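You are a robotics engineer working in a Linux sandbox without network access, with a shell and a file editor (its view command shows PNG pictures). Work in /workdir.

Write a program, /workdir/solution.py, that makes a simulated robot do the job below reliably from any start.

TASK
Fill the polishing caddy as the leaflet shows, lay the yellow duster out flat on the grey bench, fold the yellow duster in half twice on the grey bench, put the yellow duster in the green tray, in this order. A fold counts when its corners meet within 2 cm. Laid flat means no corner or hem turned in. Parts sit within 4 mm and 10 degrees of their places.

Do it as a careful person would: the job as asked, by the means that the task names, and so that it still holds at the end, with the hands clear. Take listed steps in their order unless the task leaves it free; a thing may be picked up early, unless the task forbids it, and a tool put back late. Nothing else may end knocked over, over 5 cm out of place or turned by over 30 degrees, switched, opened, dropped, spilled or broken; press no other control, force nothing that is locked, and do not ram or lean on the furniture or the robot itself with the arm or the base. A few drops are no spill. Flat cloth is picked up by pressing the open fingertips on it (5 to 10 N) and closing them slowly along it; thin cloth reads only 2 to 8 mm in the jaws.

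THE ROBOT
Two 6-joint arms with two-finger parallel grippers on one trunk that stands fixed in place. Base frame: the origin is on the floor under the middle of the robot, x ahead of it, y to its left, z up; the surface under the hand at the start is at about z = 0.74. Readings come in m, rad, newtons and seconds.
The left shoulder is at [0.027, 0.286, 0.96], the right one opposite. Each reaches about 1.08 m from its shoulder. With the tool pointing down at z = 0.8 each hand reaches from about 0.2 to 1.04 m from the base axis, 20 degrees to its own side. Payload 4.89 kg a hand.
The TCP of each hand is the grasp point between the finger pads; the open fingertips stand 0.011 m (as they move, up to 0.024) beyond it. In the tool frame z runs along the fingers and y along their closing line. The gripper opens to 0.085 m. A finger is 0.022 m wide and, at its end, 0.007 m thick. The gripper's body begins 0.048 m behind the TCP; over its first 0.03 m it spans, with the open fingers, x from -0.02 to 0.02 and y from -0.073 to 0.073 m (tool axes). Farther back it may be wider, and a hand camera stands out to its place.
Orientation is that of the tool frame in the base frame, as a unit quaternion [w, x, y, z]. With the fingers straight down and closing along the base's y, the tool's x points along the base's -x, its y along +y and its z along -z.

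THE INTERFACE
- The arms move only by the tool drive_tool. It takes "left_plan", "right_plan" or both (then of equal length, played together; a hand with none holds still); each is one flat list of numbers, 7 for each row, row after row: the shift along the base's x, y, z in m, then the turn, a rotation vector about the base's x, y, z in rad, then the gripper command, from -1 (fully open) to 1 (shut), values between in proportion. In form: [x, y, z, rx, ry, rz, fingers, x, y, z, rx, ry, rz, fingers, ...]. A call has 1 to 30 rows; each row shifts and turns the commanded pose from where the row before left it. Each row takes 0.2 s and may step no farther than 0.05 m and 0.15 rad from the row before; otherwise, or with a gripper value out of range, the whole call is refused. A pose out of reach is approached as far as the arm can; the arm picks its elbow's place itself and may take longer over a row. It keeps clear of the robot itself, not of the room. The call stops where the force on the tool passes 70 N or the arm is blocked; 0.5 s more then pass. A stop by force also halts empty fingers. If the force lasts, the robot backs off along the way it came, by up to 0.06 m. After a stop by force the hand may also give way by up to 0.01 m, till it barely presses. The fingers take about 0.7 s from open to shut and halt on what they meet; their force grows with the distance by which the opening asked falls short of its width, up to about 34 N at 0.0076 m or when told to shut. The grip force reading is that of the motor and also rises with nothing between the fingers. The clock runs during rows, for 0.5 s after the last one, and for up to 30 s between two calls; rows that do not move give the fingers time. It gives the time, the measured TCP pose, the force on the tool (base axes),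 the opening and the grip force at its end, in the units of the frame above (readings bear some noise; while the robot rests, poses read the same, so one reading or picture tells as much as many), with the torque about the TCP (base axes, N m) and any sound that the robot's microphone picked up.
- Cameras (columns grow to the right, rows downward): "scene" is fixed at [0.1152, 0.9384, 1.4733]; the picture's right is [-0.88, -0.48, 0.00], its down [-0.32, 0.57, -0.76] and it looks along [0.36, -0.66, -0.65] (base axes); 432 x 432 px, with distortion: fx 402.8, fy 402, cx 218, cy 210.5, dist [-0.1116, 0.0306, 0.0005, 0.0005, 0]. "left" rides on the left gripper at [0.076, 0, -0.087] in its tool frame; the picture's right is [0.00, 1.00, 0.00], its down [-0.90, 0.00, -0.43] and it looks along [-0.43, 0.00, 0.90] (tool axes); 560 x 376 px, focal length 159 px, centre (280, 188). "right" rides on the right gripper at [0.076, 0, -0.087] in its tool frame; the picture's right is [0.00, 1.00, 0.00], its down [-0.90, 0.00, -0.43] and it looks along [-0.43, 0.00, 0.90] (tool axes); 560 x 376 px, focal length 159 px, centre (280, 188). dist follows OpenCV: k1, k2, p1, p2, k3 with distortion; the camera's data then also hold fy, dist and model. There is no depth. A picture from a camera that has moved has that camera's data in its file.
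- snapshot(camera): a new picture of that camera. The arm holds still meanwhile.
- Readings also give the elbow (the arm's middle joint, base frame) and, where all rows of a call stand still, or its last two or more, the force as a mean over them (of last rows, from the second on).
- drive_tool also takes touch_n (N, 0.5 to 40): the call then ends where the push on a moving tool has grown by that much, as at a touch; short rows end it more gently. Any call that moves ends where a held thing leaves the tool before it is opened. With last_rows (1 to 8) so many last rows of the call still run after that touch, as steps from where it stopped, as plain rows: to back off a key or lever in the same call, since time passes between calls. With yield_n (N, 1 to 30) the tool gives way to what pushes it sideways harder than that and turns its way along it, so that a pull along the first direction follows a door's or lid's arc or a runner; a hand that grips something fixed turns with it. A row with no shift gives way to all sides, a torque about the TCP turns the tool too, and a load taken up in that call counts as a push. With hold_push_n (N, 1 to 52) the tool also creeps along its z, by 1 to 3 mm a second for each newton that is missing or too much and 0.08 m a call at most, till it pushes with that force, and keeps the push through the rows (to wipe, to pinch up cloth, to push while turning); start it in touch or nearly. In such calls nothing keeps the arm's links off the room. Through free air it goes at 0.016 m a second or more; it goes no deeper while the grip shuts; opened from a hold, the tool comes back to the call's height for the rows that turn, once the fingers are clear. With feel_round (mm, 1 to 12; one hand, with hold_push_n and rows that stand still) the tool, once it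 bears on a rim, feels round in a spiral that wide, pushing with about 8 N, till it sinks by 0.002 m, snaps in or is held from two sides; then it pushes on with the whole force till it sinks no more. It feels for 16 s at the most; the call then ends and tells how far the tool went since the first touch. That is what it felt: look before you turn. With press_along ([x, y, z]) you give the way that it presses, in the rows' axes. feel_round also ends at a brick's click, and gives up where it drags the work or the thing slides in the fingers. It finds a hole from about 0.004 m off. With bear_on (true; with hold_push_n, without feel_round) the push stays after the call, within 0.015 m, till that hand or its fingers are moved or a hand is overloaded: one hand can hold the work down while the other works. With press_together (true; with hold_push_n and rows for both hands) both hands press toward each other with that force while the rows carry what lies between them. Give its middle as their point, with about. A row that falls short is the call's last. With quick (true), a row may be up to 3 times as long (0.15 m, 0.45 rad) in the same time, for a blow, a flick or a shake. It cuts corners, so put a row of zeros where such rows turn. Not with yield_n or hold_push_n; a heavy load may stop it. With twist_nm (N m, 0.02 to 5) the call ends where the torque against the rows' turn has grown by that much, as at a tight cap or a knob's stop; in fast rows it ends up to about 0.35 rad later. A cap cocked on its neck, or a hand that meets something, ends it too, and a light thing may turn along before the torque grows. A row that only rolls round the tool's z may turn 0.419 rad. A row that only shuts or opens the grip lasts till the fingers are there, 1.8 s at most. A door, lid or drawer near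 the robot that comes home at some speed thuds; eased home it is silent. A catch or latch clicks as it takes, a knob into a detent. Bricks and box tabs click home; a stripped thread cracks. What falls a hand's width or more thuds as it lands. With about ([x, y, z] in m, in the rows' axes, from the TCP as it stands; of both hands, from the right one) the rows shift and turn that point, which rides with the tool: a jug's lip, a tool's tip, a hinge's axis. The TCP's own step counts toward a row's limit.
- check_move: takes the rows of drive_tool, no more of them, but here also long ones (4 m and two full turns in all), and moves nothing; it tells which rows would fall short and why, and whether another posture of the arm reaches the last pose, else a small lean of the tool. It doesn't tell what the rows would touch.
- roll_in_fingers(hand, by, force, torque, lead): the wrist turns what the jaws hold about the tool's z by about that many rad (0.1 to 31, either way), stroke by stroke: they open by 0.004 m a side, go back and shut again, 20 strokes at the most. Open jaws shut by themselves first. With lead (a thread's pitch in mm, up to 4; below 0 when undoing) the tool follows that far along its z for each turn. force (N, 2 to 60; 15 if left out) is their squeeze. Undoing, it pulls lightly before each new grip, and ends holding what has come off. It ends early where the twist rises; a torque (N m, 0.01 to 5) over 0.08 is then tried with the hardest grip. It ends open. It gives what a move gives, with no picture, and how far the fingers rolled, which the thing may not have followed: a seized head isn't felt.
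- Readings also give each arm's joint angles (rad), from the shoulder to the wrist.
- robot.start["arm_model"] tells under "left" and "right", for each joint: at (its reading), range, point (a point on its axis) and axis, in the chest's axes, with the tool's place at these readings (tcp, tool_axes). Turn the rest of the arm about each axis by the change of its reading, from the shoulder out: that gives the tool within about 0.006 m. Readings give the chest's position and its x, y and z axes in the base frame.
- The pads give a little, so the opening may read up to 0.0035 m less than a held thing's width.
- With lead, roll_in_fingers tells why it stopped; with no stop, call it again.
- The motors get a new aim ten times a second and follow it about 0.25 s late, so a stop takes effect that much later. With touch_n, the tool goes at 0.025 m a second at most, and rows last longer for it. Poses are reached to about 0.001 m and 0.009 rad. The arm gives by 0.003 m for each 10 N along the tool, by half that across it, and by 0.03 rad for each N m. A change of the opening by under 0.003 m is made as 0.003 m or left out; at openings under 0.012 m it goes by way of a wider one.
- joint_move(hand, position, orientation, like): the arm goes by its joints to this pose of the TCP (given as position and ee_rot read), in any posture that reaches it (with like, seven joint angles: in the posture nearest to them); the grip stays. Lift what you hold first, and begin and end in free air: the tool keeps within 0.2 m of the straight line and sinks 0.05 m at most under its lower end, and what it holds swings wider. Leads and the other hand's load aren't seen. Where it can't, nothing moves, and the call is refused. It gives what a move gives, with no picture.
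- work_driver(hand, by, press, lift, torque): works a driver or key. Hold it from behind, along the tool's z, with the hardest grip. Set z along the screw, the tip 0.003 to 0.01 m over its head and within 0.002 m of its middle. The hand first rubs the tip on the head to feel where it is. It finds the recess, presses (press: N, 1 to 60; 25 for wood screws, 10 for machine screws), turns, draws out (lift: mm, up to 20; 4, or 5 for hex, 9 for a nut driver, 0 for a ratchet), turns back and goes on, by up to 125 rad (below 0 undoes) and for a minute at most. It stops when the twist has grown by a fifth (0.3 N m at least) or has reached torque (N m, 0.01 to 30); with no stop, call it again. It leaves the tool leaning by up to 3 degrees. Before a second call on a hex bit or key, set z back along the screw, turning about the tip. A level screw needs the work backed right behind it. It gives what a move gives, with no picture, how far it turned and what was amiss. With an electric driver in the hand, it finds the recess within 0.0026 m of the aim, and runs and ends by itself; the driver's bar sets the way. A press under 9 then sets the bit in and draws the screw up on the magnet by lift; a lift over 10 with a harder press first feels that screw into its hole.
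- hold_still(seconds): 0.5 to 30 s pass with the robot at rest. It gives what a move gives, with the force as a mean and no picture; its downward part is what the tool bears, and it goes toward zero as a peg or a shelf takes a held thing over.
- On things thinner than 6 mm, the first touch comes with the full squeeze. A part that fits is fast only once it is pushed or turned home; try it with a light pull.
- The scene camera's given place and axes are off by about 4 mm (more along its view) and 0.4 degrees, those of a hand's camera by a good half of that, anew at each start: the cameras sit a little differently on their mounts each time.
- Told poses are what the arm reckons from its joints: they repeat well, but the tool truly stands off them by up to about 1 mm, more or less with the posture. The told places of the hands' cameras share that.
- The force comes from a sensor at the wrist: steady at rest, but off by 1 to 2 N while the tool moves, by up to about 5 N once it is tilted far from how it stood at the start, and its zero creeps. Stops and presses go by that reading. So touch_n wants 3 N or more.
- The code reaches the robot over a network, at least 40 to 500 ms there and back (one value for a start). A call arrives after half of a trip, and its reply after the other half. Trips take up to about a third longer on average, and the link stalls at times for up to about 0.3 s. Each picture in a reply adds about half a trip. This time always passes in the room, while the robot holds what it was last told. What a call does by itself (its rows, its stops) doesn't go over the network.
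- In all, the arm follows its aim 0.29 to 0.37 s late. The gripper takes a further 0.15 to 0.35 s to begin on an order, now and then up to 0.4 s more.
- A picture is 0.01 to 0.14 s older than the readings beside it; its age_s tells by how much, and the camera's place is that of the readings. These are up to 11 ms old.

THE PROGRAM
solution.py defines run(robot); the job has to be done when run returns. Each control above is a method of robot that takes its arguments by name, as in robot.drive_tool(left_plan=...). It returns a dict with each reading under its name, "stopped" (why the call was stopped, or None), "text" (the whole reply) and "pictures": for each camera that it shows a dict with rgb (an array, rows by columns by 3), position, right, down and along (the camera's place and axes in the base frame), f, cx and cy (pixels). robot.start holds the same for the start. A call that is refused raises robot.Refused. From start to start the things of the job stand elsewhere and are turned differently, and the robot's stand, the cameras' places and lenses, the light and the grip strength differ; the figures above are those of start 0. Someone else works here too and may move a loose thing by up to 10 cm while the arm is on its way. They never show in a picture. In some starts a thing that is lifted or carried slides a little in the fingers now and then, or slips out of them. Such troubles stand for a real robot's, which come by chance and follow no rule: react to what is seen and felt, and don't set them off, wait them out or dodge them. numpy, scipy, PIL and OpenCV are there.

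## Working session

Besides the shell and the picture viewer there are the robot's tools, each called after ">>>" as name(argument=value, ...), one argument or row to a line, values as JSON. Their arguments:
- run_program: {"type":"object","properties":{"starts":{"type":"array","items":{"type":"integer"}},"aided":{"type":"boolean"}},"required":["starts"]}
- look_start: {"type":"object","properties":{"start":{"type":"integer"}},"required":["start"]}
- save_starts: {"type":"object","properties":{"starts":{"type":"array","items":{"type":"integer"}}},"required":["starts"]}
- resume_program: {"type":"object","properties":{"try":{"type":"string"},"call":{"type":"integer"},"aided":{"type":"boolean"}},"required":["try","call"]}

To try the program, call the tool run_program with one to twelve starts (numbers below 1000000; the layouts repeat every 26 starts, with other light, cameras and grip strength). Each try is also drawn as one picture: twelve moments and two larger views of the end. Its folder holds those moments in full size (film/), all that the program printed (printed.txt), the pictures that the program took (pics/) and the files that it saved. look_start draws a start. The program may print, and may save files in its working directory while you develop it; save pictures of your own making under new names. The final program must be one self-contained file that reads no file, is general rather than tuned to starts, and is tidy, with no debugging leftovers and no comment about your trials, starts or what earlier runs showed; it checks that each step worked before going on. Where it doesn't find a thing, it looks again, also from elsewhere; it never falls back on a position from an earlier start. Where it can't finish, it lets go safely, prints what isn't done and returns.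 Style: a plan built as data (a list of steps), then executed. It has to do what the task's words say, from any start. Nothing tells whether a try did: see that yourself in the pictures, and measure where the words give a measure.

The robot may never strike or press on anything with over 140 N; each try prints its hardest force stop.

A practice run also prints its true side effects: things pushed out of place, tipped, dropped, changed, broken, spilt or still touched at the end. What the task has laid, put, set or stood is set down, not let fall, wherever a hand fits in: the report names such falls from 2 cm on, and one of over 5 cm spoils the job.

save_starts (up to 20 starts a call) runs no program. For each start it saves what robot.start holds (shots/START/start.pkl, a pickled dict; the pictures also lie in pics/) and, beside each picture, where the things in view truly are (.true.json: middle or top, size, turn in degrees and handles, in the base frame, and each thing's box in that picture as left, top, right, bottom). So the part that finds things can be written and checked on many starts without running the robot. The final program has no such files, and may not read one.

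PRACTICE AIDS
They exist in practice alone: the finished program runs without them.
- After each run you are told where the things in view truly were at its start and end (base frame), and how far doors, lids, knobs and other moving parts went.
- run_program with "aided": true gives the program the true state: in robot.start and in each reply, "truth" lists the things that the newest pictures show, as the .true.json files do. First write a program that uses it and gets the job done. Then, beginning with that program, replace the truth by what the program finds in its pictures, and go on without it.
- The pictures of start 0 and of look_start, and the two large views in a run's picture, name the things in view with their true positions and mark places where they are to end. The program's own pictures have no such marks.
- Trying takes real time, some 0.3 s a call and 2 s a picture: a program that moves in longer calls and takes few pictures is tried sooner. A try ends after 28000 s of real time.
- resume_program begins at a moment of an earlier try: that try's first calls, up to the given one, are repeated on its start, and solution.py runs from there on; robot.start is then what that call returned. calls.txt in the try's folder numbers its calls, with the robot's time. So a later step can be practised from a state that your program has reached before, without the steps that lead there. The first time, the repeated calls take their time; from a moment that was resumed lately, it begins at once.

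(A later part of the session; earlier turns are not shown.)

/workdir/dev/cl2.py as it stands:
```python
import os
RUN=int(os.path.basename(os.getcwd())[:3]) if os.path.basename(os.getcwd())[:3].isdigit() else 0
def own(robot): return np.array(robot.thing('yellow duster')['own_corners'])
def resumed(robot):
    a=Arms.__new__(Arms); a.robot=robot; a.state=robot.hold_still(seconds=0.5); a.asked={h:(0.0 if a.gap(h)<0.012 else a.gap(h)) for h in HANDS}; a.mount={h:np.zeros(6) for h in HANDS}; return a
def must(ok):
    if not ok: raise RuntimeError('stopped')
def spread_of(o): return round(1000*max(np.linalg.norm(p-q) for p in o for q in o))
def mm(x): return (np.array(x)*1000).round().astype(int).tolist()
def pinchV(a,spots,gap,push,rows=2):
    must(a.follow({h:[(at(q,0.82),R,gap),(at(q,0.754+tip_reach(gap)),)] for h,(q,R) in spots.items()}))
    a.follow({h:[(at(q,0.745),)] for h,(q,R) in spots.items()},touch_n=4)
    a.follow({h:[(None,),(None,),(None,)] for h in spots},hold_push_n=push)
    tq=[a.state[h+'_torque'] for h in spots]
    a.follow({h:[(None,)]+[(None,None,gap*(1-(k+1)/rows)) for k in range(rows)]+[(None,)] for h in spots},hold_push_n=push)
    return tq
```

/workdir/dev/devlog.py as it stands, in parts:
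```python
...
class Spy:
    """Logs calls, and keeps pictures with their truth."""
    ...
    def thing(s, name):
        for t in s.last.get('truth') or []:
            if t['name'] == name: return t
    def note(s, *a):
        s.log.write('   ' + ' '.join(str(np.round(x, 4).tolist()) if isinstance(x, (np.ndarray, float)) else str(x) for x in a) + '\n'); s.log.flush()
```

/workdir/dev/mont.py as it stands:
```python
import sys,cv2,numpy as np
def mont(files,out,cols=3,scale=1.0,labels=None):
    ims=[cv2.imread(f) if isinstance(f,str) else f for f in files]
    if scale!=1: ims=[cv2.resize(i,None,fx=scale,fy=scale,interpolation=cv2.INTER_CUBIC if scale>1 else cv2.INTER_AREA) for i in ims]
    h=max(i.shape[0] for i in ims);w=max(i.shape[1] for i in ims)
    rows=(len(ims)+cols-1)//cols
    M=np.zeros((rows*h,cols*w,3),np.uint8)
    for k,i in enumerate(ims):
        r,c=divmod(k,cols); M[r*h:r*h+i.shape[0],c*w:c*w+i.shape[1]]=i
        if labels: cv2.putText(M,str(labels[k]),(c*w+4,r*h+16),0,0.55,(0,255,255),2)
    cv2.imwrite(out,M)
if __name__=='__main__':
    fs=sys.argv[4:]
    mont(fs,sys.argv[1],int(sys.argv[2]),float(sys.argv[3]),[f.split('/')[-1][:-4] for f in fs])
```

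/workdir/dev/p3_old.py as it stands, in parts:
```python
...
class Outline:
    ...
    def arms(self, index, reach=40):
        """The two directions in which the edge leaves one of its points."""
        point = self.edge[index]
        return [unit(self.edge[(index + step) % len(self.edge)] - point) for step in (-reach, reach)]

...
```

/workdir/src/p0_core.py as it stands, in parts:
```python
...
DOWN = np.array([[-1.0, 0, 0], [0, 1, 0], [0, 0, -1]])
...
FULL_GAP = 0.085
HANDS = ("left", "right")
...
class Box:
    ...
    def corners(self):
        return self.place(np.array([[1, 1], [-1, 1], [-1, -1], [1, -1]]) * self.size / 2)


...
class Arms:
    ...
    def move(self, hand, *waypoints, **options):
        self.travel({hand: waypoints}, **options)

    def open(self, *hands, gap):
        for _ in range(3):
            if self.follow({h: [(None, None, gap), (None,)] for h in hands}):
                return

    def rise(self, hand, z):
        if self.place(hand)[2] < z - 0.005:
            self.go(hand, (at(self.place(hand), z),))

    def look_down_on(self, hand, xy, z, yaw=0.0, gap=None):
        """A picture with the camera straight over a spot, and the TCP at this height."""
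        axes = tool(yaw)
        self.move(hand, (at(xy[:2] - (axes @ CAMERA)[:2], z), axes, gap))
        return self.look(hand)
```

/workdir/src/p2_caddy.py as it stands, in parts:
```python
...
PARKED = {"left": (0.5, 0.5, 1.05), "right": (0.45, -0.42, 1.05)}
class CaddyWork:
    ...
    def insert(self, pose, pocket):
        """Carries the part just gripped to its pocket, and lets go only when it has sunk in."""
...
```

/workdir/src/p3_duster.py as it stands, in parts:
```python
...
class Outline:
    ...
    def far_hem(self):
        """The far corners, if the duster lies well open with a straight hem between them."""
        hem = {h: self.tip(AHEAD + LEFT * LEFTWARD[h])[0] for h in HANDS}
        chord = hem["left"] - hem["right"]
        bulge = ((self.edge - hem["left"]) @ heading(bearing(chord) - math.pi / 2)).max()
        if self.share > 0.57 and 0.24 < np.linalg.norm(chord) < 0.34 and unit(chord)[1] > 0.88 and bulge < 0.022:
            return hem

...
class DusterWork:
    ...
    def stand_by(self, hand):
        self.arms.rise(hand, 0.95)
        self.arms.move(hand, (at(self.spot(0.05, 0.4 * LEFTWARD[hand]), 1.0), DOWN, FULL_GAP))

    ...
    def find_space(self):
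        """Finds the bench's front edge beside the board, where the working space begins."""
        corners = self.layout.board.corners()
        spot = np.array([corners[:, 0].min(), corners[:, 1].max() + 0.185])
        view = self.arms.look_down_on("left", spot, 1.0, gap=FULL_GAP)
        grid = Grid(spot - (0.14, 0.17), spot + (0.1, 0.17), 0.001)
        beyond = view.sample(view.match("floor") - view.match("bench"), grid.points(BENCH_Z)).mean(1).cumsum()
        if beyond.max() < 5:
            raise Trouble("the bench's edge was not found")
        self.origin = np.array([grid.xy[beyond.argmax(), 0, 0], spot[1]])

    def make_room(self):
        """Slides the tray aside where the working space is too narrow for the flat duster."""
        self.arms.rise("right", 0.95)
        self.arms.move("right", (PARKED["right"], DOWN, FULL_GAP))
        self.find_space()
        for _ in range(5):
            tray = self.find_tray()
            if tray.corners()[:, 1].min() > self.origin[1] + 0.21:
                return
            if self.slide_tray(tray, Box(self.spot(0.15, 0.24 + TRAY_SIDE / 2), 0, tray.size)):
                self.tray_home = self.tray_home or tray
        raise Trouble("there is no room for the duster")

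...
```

```bash
cd /workdir && cat src/p2_caddy.py
```

```text
HOVER_Z = 0.9
PARKED = {"left": (0.5, 0.5, 1.05), "right": (0.45, -0.42, 1.05)}


class CaddyWork:
    """Finds the parts, stands up those that have toppled, and puts each into its pocket."""

    def __init__(self, arms):
        self.arms, self.layout = arms, Layout()
        self.seated, self.doubted = set(), set()
        self.overview = None

    def find_caddy(self):
        """Finds the board and the caddy, and learns from the empty pockets how the hands' cameras sit."""
        arms, layout = self.arms, self.layout
        for spot in ((0.58, -0.13), (0.58, 0.1), (0.58, -0.35), (0.68, -0.13)):
            arms.move("left", (PARKED["left"], DOWN, FULL_GAP))
            view = arms.look_down_on("right", np.array(spot), 1.1, gap=FULL_GAP)
            if layout.find_board(view) and layout.find_caddy(view) and self.calibrate("right") and self.calibrate("left"):
                return
        raise Trouble("the caddy was not found")

    def calibrate(self, hand):
        arms, layout = self.arms, self.layout
        reach = layout.caddy.centre - SHOULDERS[hand]
        spot = SHOULDERS[hand] + unit(reach) * min(np.linalg.norm(reach), 0.81)
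        arms.mount[hand] = np.zeros(6)
        views = [arms.look_down_on(hand, spot, z, yaw)
                 for yaw, z in ((-1.57, 0.98), (-1.57, HOVER_Z), (0, HOVER_Z), (1.57, HOVER_Z), (1.57, 0.98))]
        arms.move(hand, (PARKED[hand] if hand == "left" else at(spot - (0.2, 0.3), 1.05), DOWN))
        mount, caddy, sights = find_mount(views, layout.caddy)
        if sights >= 12:
            arms.mount[hand] = mount
            layout.caddy = caddy if hand == "right" else layout.caddy
        return sights >= 12

    def survey(self, wide=False):
        """Looks over the board from three sides and finds every part."""
        layout = self.layout
        self.arms.rise("right", HOVER_Z)
        side, back, far = (0.22, -0.06, 0.3) if wide else (0.13, -0.12, 0.2)
        views = [self.arms.look_down_on("right", layout.board.centre + offset, z, gap=FULL_GAP)
                 for offset, z in (((-0.04, 0), 1.07), ((back, side), 1.0), ((back, -side), 1.0))]
        self.overview = views[0]
        layout.find_board(views[0])
        layout.find_caddy(views[0])
        layout.poses = {part: self.home(part) for part in self.seated}
        for part in PLAINEST_FIRST:
            if part not in self.seated:
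                pose = layout.search(part, views, layout.board.centre + [(-0.23, -0.4), (far, 0.36)])
                if pose.fit > 0.1:
                    layout.poses[part] = pose

    def examine(self, pose):
        """The pose of a part from close by: from above, and from both ends if it lies."""
        way = 0.5 * math.pi if pose.standing() else bearing(pose.axis)
        spots = [pose.centre[:2] + heading(way) * step for step in (-0.14, 0, 0.14)]
        views = [self.arms.look_down_on("right", spot, HOVER_Z, wrap(way + math.pi / 2, math.pi), FULL_GAP)
                 for spot in spots if np.linalg.norm(spot - SHOULDERS["right"]) < 0.83]
        seen = self.layout.search(pose.part, views, pose.centre[:2] + [(-0.03,), (0.03,)], 1.0) if views else pose
        if seen.fit < 0.05:
            raise Trouble("it is no longer where it was seen")
        return seen

    def home(self, part):
        return Pose(part, at(self.layout.caddy.place(part.pocket), POCKET_Z + part.height / 2))

    def obstacles(self, part):
        caddy = self.layout.caddy
        top = caddy.place(Grid(-caddy.size / 2, caddy.size / 2, 0.008).xy.reshape(-1, 2))
        others = [pose.points() for other, pose in self.layout.poses.items() if other is not part]
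        return np.vstack([np.c_[top, np.full(len(top), CADDY_Z)], *others])

    def fill(self, part):
        """Works on a part until it is seen in its pocket."""
        wide = False
        for _ in range(12):
            self.survey(wide)
            wide = part not in self.layout.poses and not wide
            if part not in self.layout.poses:
                continue
            try:
                if self.advance(self.layout.poses[part]):
                    self.seated.add(part)
                    return
            except Trouble as trouble:
                print(f"{part.name}: {trouble}; trying again")
                self.doubted.add(part)
                self.let_go(part)
        raise Trouble(f"the {part.name} is not in its pocket")

    def check(self):
        """Looks at every pocket once more, and fills again those whose part is no longer seated."""
        self.survey()
        for part in [part for part in PLAINEST_FIRST if not self.is_seated(part)]:
            self.seated.discard(part)
            self.fill(part)

    def advance(self, pose):
        """Takes the next step that a part needs; True once it is seated."""
        part, layout = pose.part, self.layout
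        if np.linalg.norm(pose.centre[:2] - self.home(part).centre[:2]) < 0.012 and self.is_seated(part):
            return True
        if part in self.doubted or pose.axis[2] < 0.96:
            pose = self.examine(pose)
        astride = 0.004 < layout.board.outside(pose.along(part.height)) < part.radius + 0.008
        if astride or pose.axis[2] < 0.96:
            self.shift(pose)
            return False
        gap = 2 * part.radius + 0.016
        yaw, room = self.roomiest_yaw(pose, gap)
        near = [p for other, p in layout.poses.items() if other not in (part, BRUSH, *self.seated)]
        if room < 0.002 and near:
            self.shift(min(near, key=lambda p: np.linalg.norm(p.along(p.part.height) - pose.centre - 0.06 * UP)))
            return False
        pocket = self.sight_pocket(part, HOVER_Z)
        self.insert(self.take(pose, yaw, gap), pocket)
        return self.is_seated(part)

    def roomiest_yaw(self, pose, gap):
        """The turn of the hand that leaves most room round a standing part, and that room."""
        place = pose.centre + UP * (pose.part.grip - pose.part.height / 2 + tip_reach(2 * pose.part.radius))
        points = self.obstacles(pose.part)
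        points = np.vstack([points[points[:, 2] > place[2] - 0.02], UP * 9])
        yaws = np.arange(-1.8, 2.4, 0.13)
        room = np.array([clearance(place, tool(yaw), hand_boxes(gap), points) for yaw in yaws])
        best = np.argmax(room.clip(None, 0.016) - 0.001 * np.abs(yaws - 1.57))
        return yaws[best], room[best]

    def carrying_height(self, pose, place, axes, goal, turned):
        """The lowest height of the TCP at which the hand can carry a part straight across."""
        load = (pose.points() - place) @ axes
        boxes = np.concatenate([hand_boxes(2 * pose.part.radius), [[load.min(0), load.max(0)]]])
        points = self.obstacles(pose.part)
        shares = np.linspace(0, 1, 25)
        steps = list(zip(place + np.outer(shares, goal - place), between(axes, turned, shares).as_matrix() @ axes))
        for z in np.arange(max(place[2], goal[2]) + 0.025, 0.96, 0.012):
            if all(clearance(at(p, z), a, boxes, points) > 0.012 and lowest(at(p, z), a, boxes) > BOARD_Z + 0.018
                   for p, a in steps):
                return z
        return 0.96

    def grip(self, hand, part, place, gap):
        """Lowers the open hand round a part and shuts it."""
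        arms = self.arms
        arms.move(hand, (at(place, arms.place(hand)[2]), None, gap), (place + 0.035 * UP,))
        if not arms.go(hand, (place,), touch_n=5):
            raise Trouble("the fingers met something")
        arms.go(hand, (None, None, 0.0), (None,))
        if abs(arms.gap(hand) - 2 * part.radius) > 0.005:
            arms.go(hand, (None, None, gap), (None,))
            raise Trouble("the fingers did not close on it")

    def take(self, pose, yaw, gap):
        """Grips a standing part by its top; gives its exact pose."""
        part = pose.part
        view = self.arms.look_down_on("right", pose.centre, HOVER_Z, yaw, gap)
        ground = float(self.layout.ground(pose.centre))
        if ground == CADDY_Z and pose.along(0)[2] < (CADDY_Z + POCKET_Z) / 2:
            ground = POCKET_Z
        centre, share = find_circle(view, pose.centre, part.rims + (0, ground), 0.007)
        if share < 0.45:
            raise Trouble("its outline is not clear")
        self.grip("right", part, at(centre, ground + part.grip + tip_reach(2 * part.radius)), gap)
        return Pose(part, at(centre, ground + part.height / 2))

    def sight_pocket(self, part, z):
        for reach in (0.006, 0.012, 0.012):
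            view = self.arms.look_down_on("right", self.layout.caddy.place(part.pocket), z, math.pi / 2)
            centre, share = find_pocket(view, self.layout.caddy, part, reach)
            if share > 0.7:
                return centre
            self.layout.find_caddy(self.arms.look_down_on("right", self.layout.board.centre, 1.07))
        raise Trouble("its pocket is not to be seen")

    def insert(self, pose, pocket):
        """Carries the part just gripped to its pocket, and lets go only when it has sunk in."""
        arms, part = self.arms, pose.part
        place, axes = arms.place("right"), arms.axes("right")
        foot = (pose.along(0) - place) @ axes * (1, 0, 1)
        gap = 2 * part.radius + 0.01
        turned = tool(self.roomiest_yaw(self.home(part), gap)[0])
        z = self.carrying_height(pose, place, axes, at(pocket, POCKET_Z + foot[2]), turned)

        def over(height):
            return (at(pocket, height) - arms.axes("right") @ foot,)

        def sunk():
            return CADDY_Z - (arms.place("right") + arms.axes("right") @ foot)[2] > 0.01

        arms.move("right", (at(place, z),))
        for _ in range(2):
            arms.move("right", (at(pocket, z), turned), (at(pocket, min(z, CADDY_Z + 0.018 + foot[2])),))
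            for height in (CADDY_Z + 0.005, POCKET_Z - 0.006):
                arms.go("right", over(height), touch_n=4)
            if not sunk() and arms.gap("right") > 0.01:
                arms.go("right", (None,), (None,), (None,), hold_push_n=8, feel_round=4)
            if sunk() or arms.gap("right") < 0.01:
                arms.go("right", (None, None, gap), (None,))
                arms.rise("right", HOVER_Z)
                return
            z = 0.875 + foot[2]
            arms.rise("right", z)
            pocket = self.sight_pocket(part, z)
        raise Trouble("it did not sink into its pocket")

    def is_seated(self, part):
        home = self.home(part)
        view = self.arms.look_down_on("right", home.centre, HOVER_Z, yaw_of(self.arms.axes("right")))
        centre, share = find_circle(view, home.centre, part.rims + (0, POCKET_Z), 0.008)
        signs = np.vstack([view.match(paint) for paint in part.paints])
        shown, area = part.support(view, signs, at(centre, home.centre[2])[None], UP, part.fine)
        return share > 0.45 and shown[0] > 0.4 * area[0] and np.linalg.norm(centre - home.centre[:2]) < 0.006

    def free_spots(self, part, near, radius):
        """Level, empty spots on the board and beside it, the nearest first."""
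        layout, view = self.layout, self.overview
        grid = Grid(layout.board.centre - (0.2, 0.36), layout.board.centre + (0.14, 0.28), 0.005)
        plain = view.sample(np.maximum(view.match("bench"), view.match("board")), grid.points(BOARD_Z))
        room = ndimage.distance_transform_edt(np.pad(cv2.blur(plain, (3, 3)) > 0.3, 1))[1:-1, 1:-1] * grid.cell
        spots = grid.xy[::4, ::4][room[::4, ::4] > radius + 0.018]
        apart = np.linalg.norm(spots[:, None] - self.obstacles(part)[::3, :2], axis=-1).min(1) > radius + 0.035
        edge = layout.board.outside(spots)
        spots = spots[apart & ((edge < -radius - 0.005) | (edge > radius + 0.025))]
        cost = (np.linalg.norm(spots - near[:2], axis=1) + 0.1 * (layout.board.outside(spots) > 0)
                + 2 * (layout.board.centre[0] - 0.1 - spots[:, 0]).clip(0))
        return spots[np.argsort(cost)]

    def holds(self, pose):
        """Ways to hold a part for moving it: (hand, its axes, the turns it may then make), the best first."""
        if pose.standing():
            yield "right", tool(self.roomiest_yaw(pose, 2 * pose.part.radius + 0.026)[0]), [np.eye(3)]
            return
        way = bearing(pose.axis)
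        hands = HANDS if pose.axis[1] > 0.3 and pose.centre[1] > -0.05 else ("right",)
        for hand, (yaw, pitch) in itertools.product(hands, ((way, -0.85), (way, -0.65), (wrap(way + math.pi), 0.65))):
            if abs(yaw) < 2.6:
                aims = sorted((0, 0.8, -0.8, 1.57, -1.57, 2.4, -2.4), key=lambda aim: abs(aim - yaw))
                yield hand, tool(yaw, pitch), [turn(UP, aim - yaw) @ upright_to(pose.axis).T for aim in aims]
        yield "right", tool(wrap(way, math.pi)), [turn(UP, wrap(-math.pi / 2 - way))]

    def shift(self, pose):
        """Sets a part down on a free spot: upright if the hand has room for that, else better placed for it."""
        part, arms, ground = pose.part, self.arms, self.layout.ground
        gap = min(2 * part.radius + 0.026, FULL_GAP)
        shut, opened = hand_boxes(2 * part.radius), hand_boxes(gap)
        points = self.obstacles(part)
        held = pose.along(part.height * 0.55)
        for hand, axes, turns in self.holds(pose):
            place = held - axes[:, 2] * (tip_reach(2 * part.radius) - 0.008)
            raised = max(0, ground(held) + 0.002 - lowest(place, axes, shut))
            place = place + raised * UP
            approach = [(at(place, 0.95), axes), (place,)]
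            if raised > 0.008 or clearance(place, axes, opened, points) < 0.002 or not arms.reaches({hand: approach}):
                continue
            radius = part.radius if (turns[0] @ pose.axis)[2] > 0.8 else max(part.radius, part.height / 2)
            for spot, spin in itertools.product(self.free_spots(part, held, radius)[:30], turns):
                turned, below = spin @ axes, ((pose.points() - pose.centre) @ spin[2]).min()
                goal = at(spot, ground(spot) - below) + spin @ (place - pose.centre)
                if (abs(yaw_of(turned)) < 2.6 and clearance(goal, turned, opened, points) > 0.012
                        and lowest(goal, turned, opened) > ground(spot) + 0.002):
                    z = self.carrying_height(pose, place, axes, goal, turned)
                    across = [(at(place, z),), (at(goal, z), turned), (goal + 0.02 * UP,)]
                    if arms.reaches({hand: approach + across + [(goal,)]}):
                        if hand == "left":
                            arms.move("right", (PARKED["right"], DOWN))
                        arms.move(hand, (*approach[0], gap))
                        self.grip(hand, part, place, gap)
                        arms.move(hand, *across)
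                        self.set_down(hand, goal[2], gap)
                        return
        raise Trouble("there is no room to move it")

    def set_down(self, hand, z, gap):
        arms = self.arms
        arms.go(hand, (at(arms.place(hand), z - 0.015),), touch_n=3)
        arms.go(hand, (None, None, gap), (None,))
        self.withdraw(hand)

    def withdraw(self, hand):
        self.arms.rise(hand, 0.95)
        self.arms.go(hand, (PARKED[hand] if hand == "left" else None, tool(yaw_of(self.arms.axes(hand))), FULL_GAP))

    def raise_hands(self):
        for hand in HANDS:
            self.withdraw(hand)

    def let_go(self, part):
        """Puts down whatever a hand still holds, and raises both hands."""
        arms = self.arms
        for hand in HANDS:
            if arms.asked[hand] == 0 and arms.gap(hand) > 0.01:
                arms.rise(hand, 0.95)
                spots = self.free_spots(part, arms.place(hand), 0.03)
                spot = spots[0] if len(spots) else self.layout.board.centre - (0, 0.22)
                arms.go(hand, (at(spot, 0.95),), (at(spot, 0.86),))
                self.set_down(hand, 0.77, min(2 * part.radius + 0.02, FULL_GAP))
            self.withdraw(hand)
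```

```bash
cd /workdir && cat src/p1_sight.py
```

```text
def find_box(grid, weight, size, yaws):
    """The rectangle of this size that covers most weight, and the mean weight under it."""
    best = None
    span = np.array(size) / grid.cell
    middle = (np.array(grid.shape[::-1]) - 1) / 2
    for yaw in yaws:
        spin = cv2.getRotationMatrix2D(tuple(middle), -math.degrees(yaw), 1.0)
        turned = cv2.warpAffine(weight.astype(np.float32), spin, grid.shape[::-1])
        mean = cv2.blur(turned, tuple(int(n) | 1 for n in span[::-1]), borderType=cv2.BORDER_CONSTANT)
        _, most, _, spot = cv2.minMaxLoc(cv2.GaussianBlur(mean, (0, 0), 1.0))
        if best is None or most > best[1]:
            best = Box(grid.place((cv2.invertAffineTransform(spin) @ [*spot, 1])[::-1]), yaw, size), most
    return best


def find_circle(view, guess, rims, reach, hollow=False):
    """The centre of level circles (radius, z) on one axis near a guess, and the share of their edge that was seen."""
    ring = heading(np.arange(48) * math.pi / 24)
    shade = np.sqrt(view.colour)

    def slopes(centres, radii, z):
        xy = centres[:, None, None] + ring[:, None] * radii[:, None]
        points = np.concatenate([xy, np.full_like(xy[..., :1], z)], -1).reshape(len(centres), -1, 3)
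        seen = view.sample(shade, points).reshape(len(centres), len(ring), len(radii), 3)
        rise = seen[:, :, 4:] - seen[:, :, :-4]
        return rise.sum(-1).clip(0) if hollow else np.linalg.norm(rise, axis=-1)

    pixel = (view.place[2] - rims[0][1]) / view.focal
    centres = Grid(guess[:2] - reach, guess[:2] + reach, pixel / 2).xy.reshape(-1, 2)
    votes = sum(np.sqrt(slopes(centres, r + np.arange(-2, 3) * pixel / 2.5, z)).sum((1, 2)) for r, z in rims)
    centre = centres[np.argmax(votes)]
    steps = np.arange(-9, 10) * pixel / 3
    for _ in range(3):
        misses = []
        for r, z in rims:
            slope = slopes(centre[None], r + steps, z)[0]
            peak = np.maximum(slope - 0.7 * slope.max(1, keepdims=True), 1e-9)
            misses.append(peak @ steps[2:-2] / peak.sum(1))
        fit = optimize.least_squares(
            lambda p: (np.array(misses) - ring @ p[:2] - p[2:, None]).ravel() / pixel, np.zeros(2 + len(rims)),
            loss="cauchy", f_scale=0.25, x_scale=pixel)
        centre = centre + fit.x[:2]
    return centre, np.mean(np.abs(fit.fun) < 0.4)


class Part:
    """A round part: painted bands (top, radius, paint) from the foot up, in mm, and how it is gripped and seen."""

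    def __init__(self, name, bands, foot, pocket, grip, rims):
        self.name = name
        self.height = bands[-1][0] / 1000
        self.radius = max(r for _, r, _ in bands) / 1000
        self.pocket = np.array(pocket[:2]) / 1000
        self.bore = pocket[2] / 1000
        self.grip = grip / 1000
        self.rims = np.array(rims) / 1000
        self.paints = sorted({foot, *(paint for _, _, paint in bands)})
        self.marks = [k for k, paint in enumerate(self.paints) if paint not in ("metal", "white", "black")]
        self.coarse, self.fine = (self.surface(bands, foot, spacing) for spacing in (9, 3.5))

    def surface(self, bands, foot, spacing):
        """Patches of the surface about the part's middle: places, outward areas and paints."""
        strips = [((0, 0), (bands[0][1], 0), foot)]
        for (low, _, _), (high, r, paint), (_, above, _) in zip([(0, 0, "")] + bands, bands, bands[1:] + [(0, 0, "")]):
            strips.append(((r, low), (r, high), paint))
            if above < r:
                strips.append(((r, high), (above, high), paint))
        places, areas, paints = [], [], []
        for start, end, paint in strips:
            along = np.subtract(end, start)
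            rings = math.ceil(np.linalg.norm(along) / spacing)
            for r, z in start + np.outer((np.arange(rings) + 0.5) / rings, along):
                count = max(4, round(2 * math.pi * r / spacing))
                for out in heading((np.arange(count) + z) * 2 * math.pi / count):
                    places.append(at(out * r, z) / 1000 - UP * self.height / 2)
                    areas.append(at(out * along[1], -along[0]) * 2e-6 * math.pi * r / count / rings)
                    paints.append(self.paints.index(paint))
        return np.array(places), np.array(areas), np.array(paints)

    def support(self, view, signs, centres, axis, patches):
        """For each centre: the signs of the part's paints summed over its outline, and that outline's area in pixels."""
        places, areas, paints = patches
        spin = upright_to(axis)
        q = ((centres - view.place) @ view.axes.T)[:, None] + places @ spin.T @ view.axes.T
        depth = np.maximum(q[..., 2], 0.02)
        size = np.maximum(-(q * (areas @ spin.T @ view.axes.T)).sum(-1), 0) * view.focal ** 2 / depth ** 3
        px = (q[..., :2] / depth[..., None] * view.focal + view.centre).astype(np.float32)
        rows = view.rgb.shape[0]
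        seen = cv2.remap(signs, px[..., 0], px[..., 1].clip(0, rows - 1) + np.float32(paints * rows), cv2.INTER_LINEAR)
        return (seen * size).sum(1), size.sum(1)


class Pose:
    """Where a part is: its middle and the direction of its top."""

    def __init__(self, part, centre, axis=UP, fit=1.0):
        self.part, self.centre, self.axis, self.fit = part, np.array(centre, float), unit(axis), fit

    def standing(self):
        return self.axis[2] > 0.8

    def along(self, height):
        return self.centre + self.axis * (height - self.part.height / 2)

    def points(self):
        return self.centre + self.part.coarse[0] @ upright_to(self.axis).T


TIN = Part("wax tin", [(36, 26, "green")], "metal", (-25, 80, 26.9), 21, [(26, 35)])
WOOL = Part("steel wool", [(15, 21, "steel"), (36.5, 21, "paper"), (48, 21, "steel")], "steel",
            (-25, 13, 21.9), 25, [(21, 47)])
CREAM = Part("cream pot", [(3, 16, "metal"), (30, 16, "cream"), (33.5, 16, "metal"), (41, 16, "cream")], "metal",
             (-25, -89, 16.8), 23, [(16, 40)])
RED = Part("red pot", [(3, 16, "metal"), (30, 16, "red"), (33.5, 16, "metal"), (41, 16, "red")], "metal",
           (-25, -42, 16.8), 23, [(16, 40)])
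BRUSH = Part("brush", [(66, 9, "handle"), (84, 8.5, "brass"), (104, 9.5, "bristle")], "handle",
             (37, -68, 9.8), 45, [(9.5, 103)])
OIL = Part("oil bottle", [(20, 14, "orange"), (51, 14, "white"), (62, 14, "orange"), (74, 7.5, "black"),
                          (92, 2.5, "black")], "orange", (37, -12, 14.8), 40, [(14, 60), (7.5, 72)])
POLISH = Part("polish bottle", [(19.5, 19, "blue"), (62.5, 19, "white"), (76, 19, "blue"), (82, 11, "blue"),
                                (97, 11, "white")], "blue", (37, 55, 19.8), 50, [(19, 71), (11, 96)])
PLAINEST_FIRST = (POLISH, OIL, TIN, RED, CREAM, WOOL, BRUSH)


def find_pocket(view, caddy, part, reach):
    return find_circle(view, caddy.place(part.pocket), [(part.bore, CADDY_Z)], reach, hollow=True)


def find_mount(views, caddy):
    """How a camera truly sits (shift and turn in its own axes), from views of the empty pockets; and the caddy's pose."""
    sights = []
    for view, part in itertools.product(views, PLAINEST_FIRST):
        column, row = view.project(at(caddy.place(part.pocket), CADDY_Z))
        if 30 < row < CLEAR_ROWS - 20 and 100 < column < 460:
            centre, share = find_pocket(view, caddy, part, 0.012)
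            if share > 0.5:
                sights.append((view, view.project(at(centre, CADDY_Z)), part.pocket))

    def misses(p):
        box = Box(p[6:8], p[8], CADDY_SIZE)
        gaps = [view.remounted(p[:6]).on_plane(pixel, CADDY_Z)[:2] - box.place(pocket) for view, pixel, pocket in sights]
        return np.r_[np.ravel(gaps) / 0.0003, p[:3] / 0.006, p[3:6] / 0.012]

    fit = optimize.least_squares(misses, np.r_[np.zeros(6), caddy.centre, caddy.yaw], loss="soft_l1", x_scale=0.003)
    return fit.x[:6], Box(fit.x[6:8], fit.x[8], CADDY_SIZE), np.sum(np.abs(fit.fun[:-6]) < 3) // 2


class Layout:
    """The board, the caddy and the parts, as last seen."""

    def __init__(self):
        self.board = self.caddy = None
        self.poses = {}

    def find_board(self, view):
        grid = Grid(view.place[:2] - 0.45, view.place[:2] + 0.45, 0.002)
        wood = np.maximum(view.match("board"), view.match("caddy")) - view.match("bench") - view.match("floor") / 2
        wood[CLEAR_ROWS + 20:] = 0
        box, fit = find_box(grid, view.sample(wood, grid.points(BOARD_Z)), BOARD_SIZE, np.radians(np.arange(-20, 21)))
        if fit > 0.5:
            self.board = box
        return fit > 0.5

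    def find_caddy(self, view):
        grid = Grid(self.board.centre - 0.32, self.board.centre + 0.32, 0.0015)
        brown = view.sample(view.match("caddy") * 1.3 - 0.3 - view.match("board") / 2, grid.points(CADDY_Z))
        last = self.caddy.yaw if self.caddy else self.board.yaw
        rough, _ = find_box(grid, brown, CADDY_SIZE, last + np.radians(np.arange(-60, 61, 6)))
        box, fit = find_box(grid, brown, CADDY_SIZE, rough.yaw + np.radians(np.arange(-4, 4.1, 0.5)))
        if fit > 0.2:
            self.caddy = box
        return fit > 0.2

    def ground(self, points):
        """The height of what a part would stand on."""
        return np.select([self.caddy.outside(points) < 0, self.board.outside(points) < 0.01], [CADDY_Z, BOARD_Z], BENCH_Z)

    def background(self, view):
        """How well each pixel fits what lies behind the parts there."""
        if view.behind is None:
            caddy = np.minimum(*(self.caddy.outside(view.on_plane(view.pixels, z)) for z in (CADDY_Z, BOARD_Z)))
            board = self.board.outside(view.on_plane(view.pixels, BOARD_Z))
            fits = [np.maximum(view.match("duster"), 0.25), view.match("floor") * (board > 0.025),
                    np.maximum(view.match("caddy"), view.match("bristle")) * (caddy < 0.004)]
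            for paint, where, spread in (("board", board < 0.004, (0.05, 0.07, 0.2)),
                                         ("bench", board > -0.004, (0.035, 0.03, 0.17))):
                share = ((view.match(paint) > 0.6) & where).astype(np.float32)[..., None]
                sums = cv2.blur(np.dstack([view.tone * share, share]), (41, 41))
                miss = (cv2.blur(view.tone, (2, 2)) - sums[..., :3] / (sums[..., 3:] + 1e-4)) / spread
                fits.append(where * (sums[..., 3] > 0.02) / (1 + 0.3 * (miss ** 2).sum(-1) ** 2))
            view.behind = np.max(fits, axis=0)
        return view.behind

    def signs(self, view, part, others):
        """For each paint of the part, stacked: up to 1 where a pixel shows it, down to -1 where it shows background."""
        clear = np.zeros(view.rgb.shape[:2], np.uint8)
        clear[1:CLEAR_ROWS] = 1
        for pose in others:
            cv2.fillConvexPoly(clear, cv2.convexHull(view.project(pose.points()).clip(-999, 999).astype(np.int32)), 0)
        behind = self.background(view)
        return np.vstack([(view.match(p) * (1 - 0.15 * behind) - behind) * clear for p in part.paints]).astype(np.float32)

    def search(self, part, views, region, standing=1.1):
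        """The pose of a part that best fits the views, standing or lying, within a region of the bench."""
        others = [pose for other, pose in self.poses.items() if other is not part]
        signs = [self.signs(view, part, others) for view in views]
        xy = Grid(*region, 0.005).xy.reshape(-1, 2)
        lying = np.c_[heading(np.arange(12) * math.pi / 6), np.zeros(12)]
        starts = []
        for axes, height, count in (([UP], part.height / 2, 3000), (lying, part.radius, 700)):
            centres = np.c_[xy, self.ground(xy) + height]
            hints = []
            for view, sign in zip(views, signs):
                shown = sign.reshape(-1, *view.rgb.shape[:2]).clip(0)[part.marks].max(0)
                blur = 0.6 * max(part.radius, part.height / 3) * view.focal / (view.place[2] - BENCH_Z)
                hints.append(view.sample(cv2.GaussianBlur(shown, (0, 0), blur), centres[None])[0])
            centres = centres[np.argsort(-np.sqrt(hints).sum(0))[:count]]
            sums = np.array([sum(part.support(v, s, centres, axis, part.coarse)[0] for v, s in zip(views, signs))
                             for axis in axes])
            way, spot = np.unravel_index(np.argmax(sums), sums.shape)
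            starts.append(Pose(part, centres[spot], axes[way]))
        starts.append(Pose(part, starts[1].centre, -starts[1].axis))

        def merit(entry):
            """A part that has toppled off the board mostly points away from it."""
            score, pose = entry
            away = unit(pose.centre[:2] - self.board.centre) @ pose.axis[:2]
            return score * (standing if pose.standing() else 1 + 0.04 * away * (self.board.outside(pose.centre) > 0))

        return max((self.settle(pose, views, signs) for pose in starts), key=merit)[1]

    @staticmethod
    def settle(pose, views, signs, slack=(0.02, 0.02, 0.008, 0.4, 0.4)):
        """Shifts and tilts a pose until it fits best; gives its score and the new pose."""
        part, spin = pose.part, upright_to(pose.axis)

        def moved(p):
            p = p * (0.004, 0.004, 0.004, 0.1, 0.1)
            return pose.centre + p[:3], unit(spin @ [p[3], p[4], 1]), (p ** 2 / np.square(slack)).sum()

        def tally(p):
            centre, axis, _ = moved(p)
            return np.sum([part.support(v, s, centre[None], axis, part.fine) for v, s in zip(views, signs)], axis=0)[:, 0]

        area = tally(np.zeros(5))[1]
        best = optimize.minimize(lambda p: 0.05 * moved(p)[2] - tally(p)[0] / area, np.zeros(5), method="Nelder-Mead",
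                                 options=dict(initial_simplex=np.vstack([np.zeros(5), np.eye(5)]), xatol=0.03, fatol=1e-3))
        score, seen = tally(best.x)
        return -best.fun * area, Pose(part, *moved(best.x)[:2], score / seen)
```

```bash
cd /workdir && nproc && for r in runs/027_* runs/041_*; do echo $r $(grep -o '^#[0-9]* t=[0-9.]* real=[0-9]*' $r/log.txt | tail -1) snaps $(ls $r/snap* | wc -l); done; du -sh runs; df -h . | tail -1; python -c "import pyflakes" ; python -c "import pylint"
```

```text
2
runs/027_start12 #769 t= real=1276 snaps 56
runs/027_start2 #201 t= real=480 snaps 57
runs/027_start3 #215 t= real=518 snaps 63
runs/027_start4 #351 t= real=599 snaps 53
runs/027_start5 #230 t= real=545 snaps 68
runs/027_start8 #183 t= real=492 snaps 54
runs/041_start0 #550 t=1241.4 real=4822 snaps 104
runs/041_start1 #191 t= real=1422 snaps 48
runs/041_start10 #216 t= real=1779 snaps 50
runs/041_start11 #249 t=521.2 real=2135 snaps 56
runs/041_start14 #192 t= real=1423 snaps 48
runs/041_start16 #191 t= real=1500 snaps 48
runs/041_start7 #213 t= real=1975 snaps 52
runs/041_start9 #548 t= real=5201 snaps 111
2.5G	runs
/dev/vda        252G  3.9G   78G   5% /Traceback (most recent call last):
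  File "<string>", line 1, in <module>
    import pyflakes
ModuleNotFoundError: No module named 'pyflakes'
Traceback (most recent call last):
  File "<string>", line 1, in <module>
    import pylint
ModuleNotFoundError: No module named 'pylint'
```

```bash
cd /workdir && ls runs/041_start1 | grep -v snap; ls runs/027_start2 | grep -v snap; cat runs/041_start1/printed.txt | head -30; cat dev/t3.py | head -30
```

```text
calls.txt
film
film.png
log.txt
pics
printed.txt
solution.py
calls.txt
film
film.png
log.txt
pics
printed.txt
solution.py
flat t 279 [311, 314, 317, 317]
fold_once t 316 [3, 3]
fold_again t 344 18
put_in_tray t 377 7
return_tray t 400 6
import sys,time,pickle,glob; sys.path.insert(0,'/workdir/dev')
exec(''.join(open('/workdir/src/'+f).read() for f in ('p0_core.py','p1_sight.py','p2_caddy.py','p3_duster.py')))
from mont import mont
def load(f):
    if '*' in f: f=glob.glob(f)[0]
    d=pickle.load(open(f,'rb')); cam=f.split('_')[-1][:-4]; return d,View(d['pictures'][cam])
def T(d): return {t['name']:t for t in d['truth']}
def bgr(v): return v.rgb[...,::-1].copy()
```

```bash
cd /workdir && python - <<'E'
import re
p='src/p3_duster.py'; s=open(p).read()
s=s.replace('''        corners = self.layout.board.corners()
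        spot = np.array([corners[:, 0].min(), corners[:, 1].max() + 0.185])
        view = self.arms.look_down_on("left", spot, 1.0, gap=FULL_GAP)
''','''        corners = self.layout.board.corners()
        self.origin = spot = np.array([corners[:, 0].min(), corners[:, 1].max() + 0.185])
        self.stand_by("right")
        self.arms.rise("left", 0.95)
        view = self.arms.look_down_on("left", spot, 1.0, gap=FULL_GAP)
''')
s=s.replace('''        self.arms.rise("right", 0.95)
        self.arms.move("right", (PARKED["right"], DOWN, FULL_GAP))
        self.find_space()
''','''        self.find_space()
''')
open(p,'w').write(s)
E
cat > dev/mkfull.sh <<'E'
#!/bin/bash
cd /workdir; cat src/p0_core.py src/p1_sight.py src/p2_caddy.py src/p3_duster.py src/p4_plan.py dev/devlog.py dev/cl2.py dev/${1:-run_full}.py > solution.py && python -c "import solution"
E
cat > dev/mkfinal.sh <<'E'
#!/bin/bash
cd /workdir; cat src/p0_core.py src/p1_sight.py src/p2_caddy.py src/p3_duster.py src/p4_plan.py > solution.py && python -c "import solution" && wc -l solution.py
E
cat > dev/run_full.py <<'E'
CAP=4300
def traced(robot,cls,names):
    for n in names:
        def w(f,n=n):
            def g(self,*a,**k):
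                if _time.time()-robot.t0>CAP: raise RuntimeError('dev cap')
                if cls is DusterWork: robot.cloth=True
                robot.note('>',n,*[x.name if isinstance(x,Part) else (x.part.name,x.centre.round(3).tolist(),x.axis.round(2).tolist(),round(float(x.fit),2)) for x in a if isinstance(x,(Part,Pose))])
                try: r=f(self,*a,**k)
                except (Trouble,ValueError,IndexError) as t:
                    robot.note('!!',n,type(t).__name__ if not isinstance(t,Trouble) else '',t)
                    if n in BRIEF: brief(robot,n+' FAILED')
                    raise
                if isinstance(r,Outline):
                    robot.note('<',n,'box',r.box.centre,round(r.box.yaw,3),r.box.size,'share',round(r.share,3),'gaps',mm(np.linalg.norm(r.edge - r.box.corners()[:, None], axis=-1).min(1)),'hem',bool(r.far_hem()))
                elif n=='find_tray':
                    t=robot.thing('green tray'); robot.note('<',n,r.centre,round(math.degrees(r.yaw),1),'true',t and (t['centre'],(t['yaw']+45)%90-45))
                elif isinstance(r,Pose): robot.note('<',n,r.centre.round(3).tolist(),round(float(r.fit),2))
                elif r is not None: robot.note('<',n,r,*([robot.rd[h+'_finger_gap'] for h in HANDS] if n=='pinch' else []))
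                if n=='find_space': robot.note('origin',self.origin)
                if n in BRIEF: brief(robot,n)
                if n=='check': print('caddy t',round(robot.rd['time']),'real',round(_time.time()-robot.t0))
                return r
            g.__name__=n; return g
        setattr(cls,n,w(getattr(cls,n)))
BRIEF=('lay_flat','fold_once','fold_again','straighten','put_in_tray')
def brief(robot,tag):
    d=robot.thing('yellow duster')
    if d:
        o=np.array(d['own_corners']); D=sorted(round(1000*np.linalg.norm(o[i]-o[j])) for i in range(4) for j in range(i))
        print(tag,'t',round(robot.rd['time']),D[:2] if D[2]>200 and D[0]<200 else D[-1] if D[-1]<200 else D[:4]); robot.note('=',tag,d['lies_open'],d['top_z'],D,mm(o-o.mean(0)))
_run=run
def run(robot):
    robot=Spy(robot); robot.cloth=False
    traced(robot,CaddyWork,['advance','shift','examine','take','insert','is_seated','let_go','check'])
    traced(robot,DusterWork,['find_space','find_tray','slide_tray','outline','outline_in','pinch','let_go','hanging_length','trail','take_tip','spread','uncover_hem','shake_out','is_sharp','press_corner','lay_flat','fold_once','fold_again','scoop','straighten','put_in_tray','check_tray'])
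    try: _run(robot)
    except RuntimeError as e: print('CAP',e)
    print('end t',round(robot.rd['time']),'real',round(_time.time()-robot.t0))
E
chmod +x dev/*.sh; bash dev/mkfull.sh && python - <<'E'
# crude undefined-name check
import ast,builtins,sys
sys.path.insert(0,'/workdir')
import solution,symtable
src=open('/workdir/solution.py').read()
def walk(t):
    for s in t.get_symbols():
        if s.is_global() and s.is_referenced() and not hasattr(solution,s.get_name()) and not hasattr(builtins,s.get_name()): print('undefined',s.get_name(),t.get_name())
    for c in t.get_children(): walk(c)
walk(symtable.symtable(src,'s','exec'))
tree=ast.parse(src)
for c in [n for n in tree.body if isinstance(n,ast.ClassDef)]:
    have={n.name for n in c.body if isinstance(n,ast.FunctionDef)}|{n.attr for n in ast.walk(c) if isinstance(n,ast.Attribute) and isinstance(n.ctx,ast.Store)}
    for n in ast.walk(c):
        if isinstance(n,ast.Attribute) and isinstance(n.value,ast.Name) and n.value.id=='self' and n.attr not in have: print(c.name,n.attr)
print('ok')
E
```

```text
ok
```

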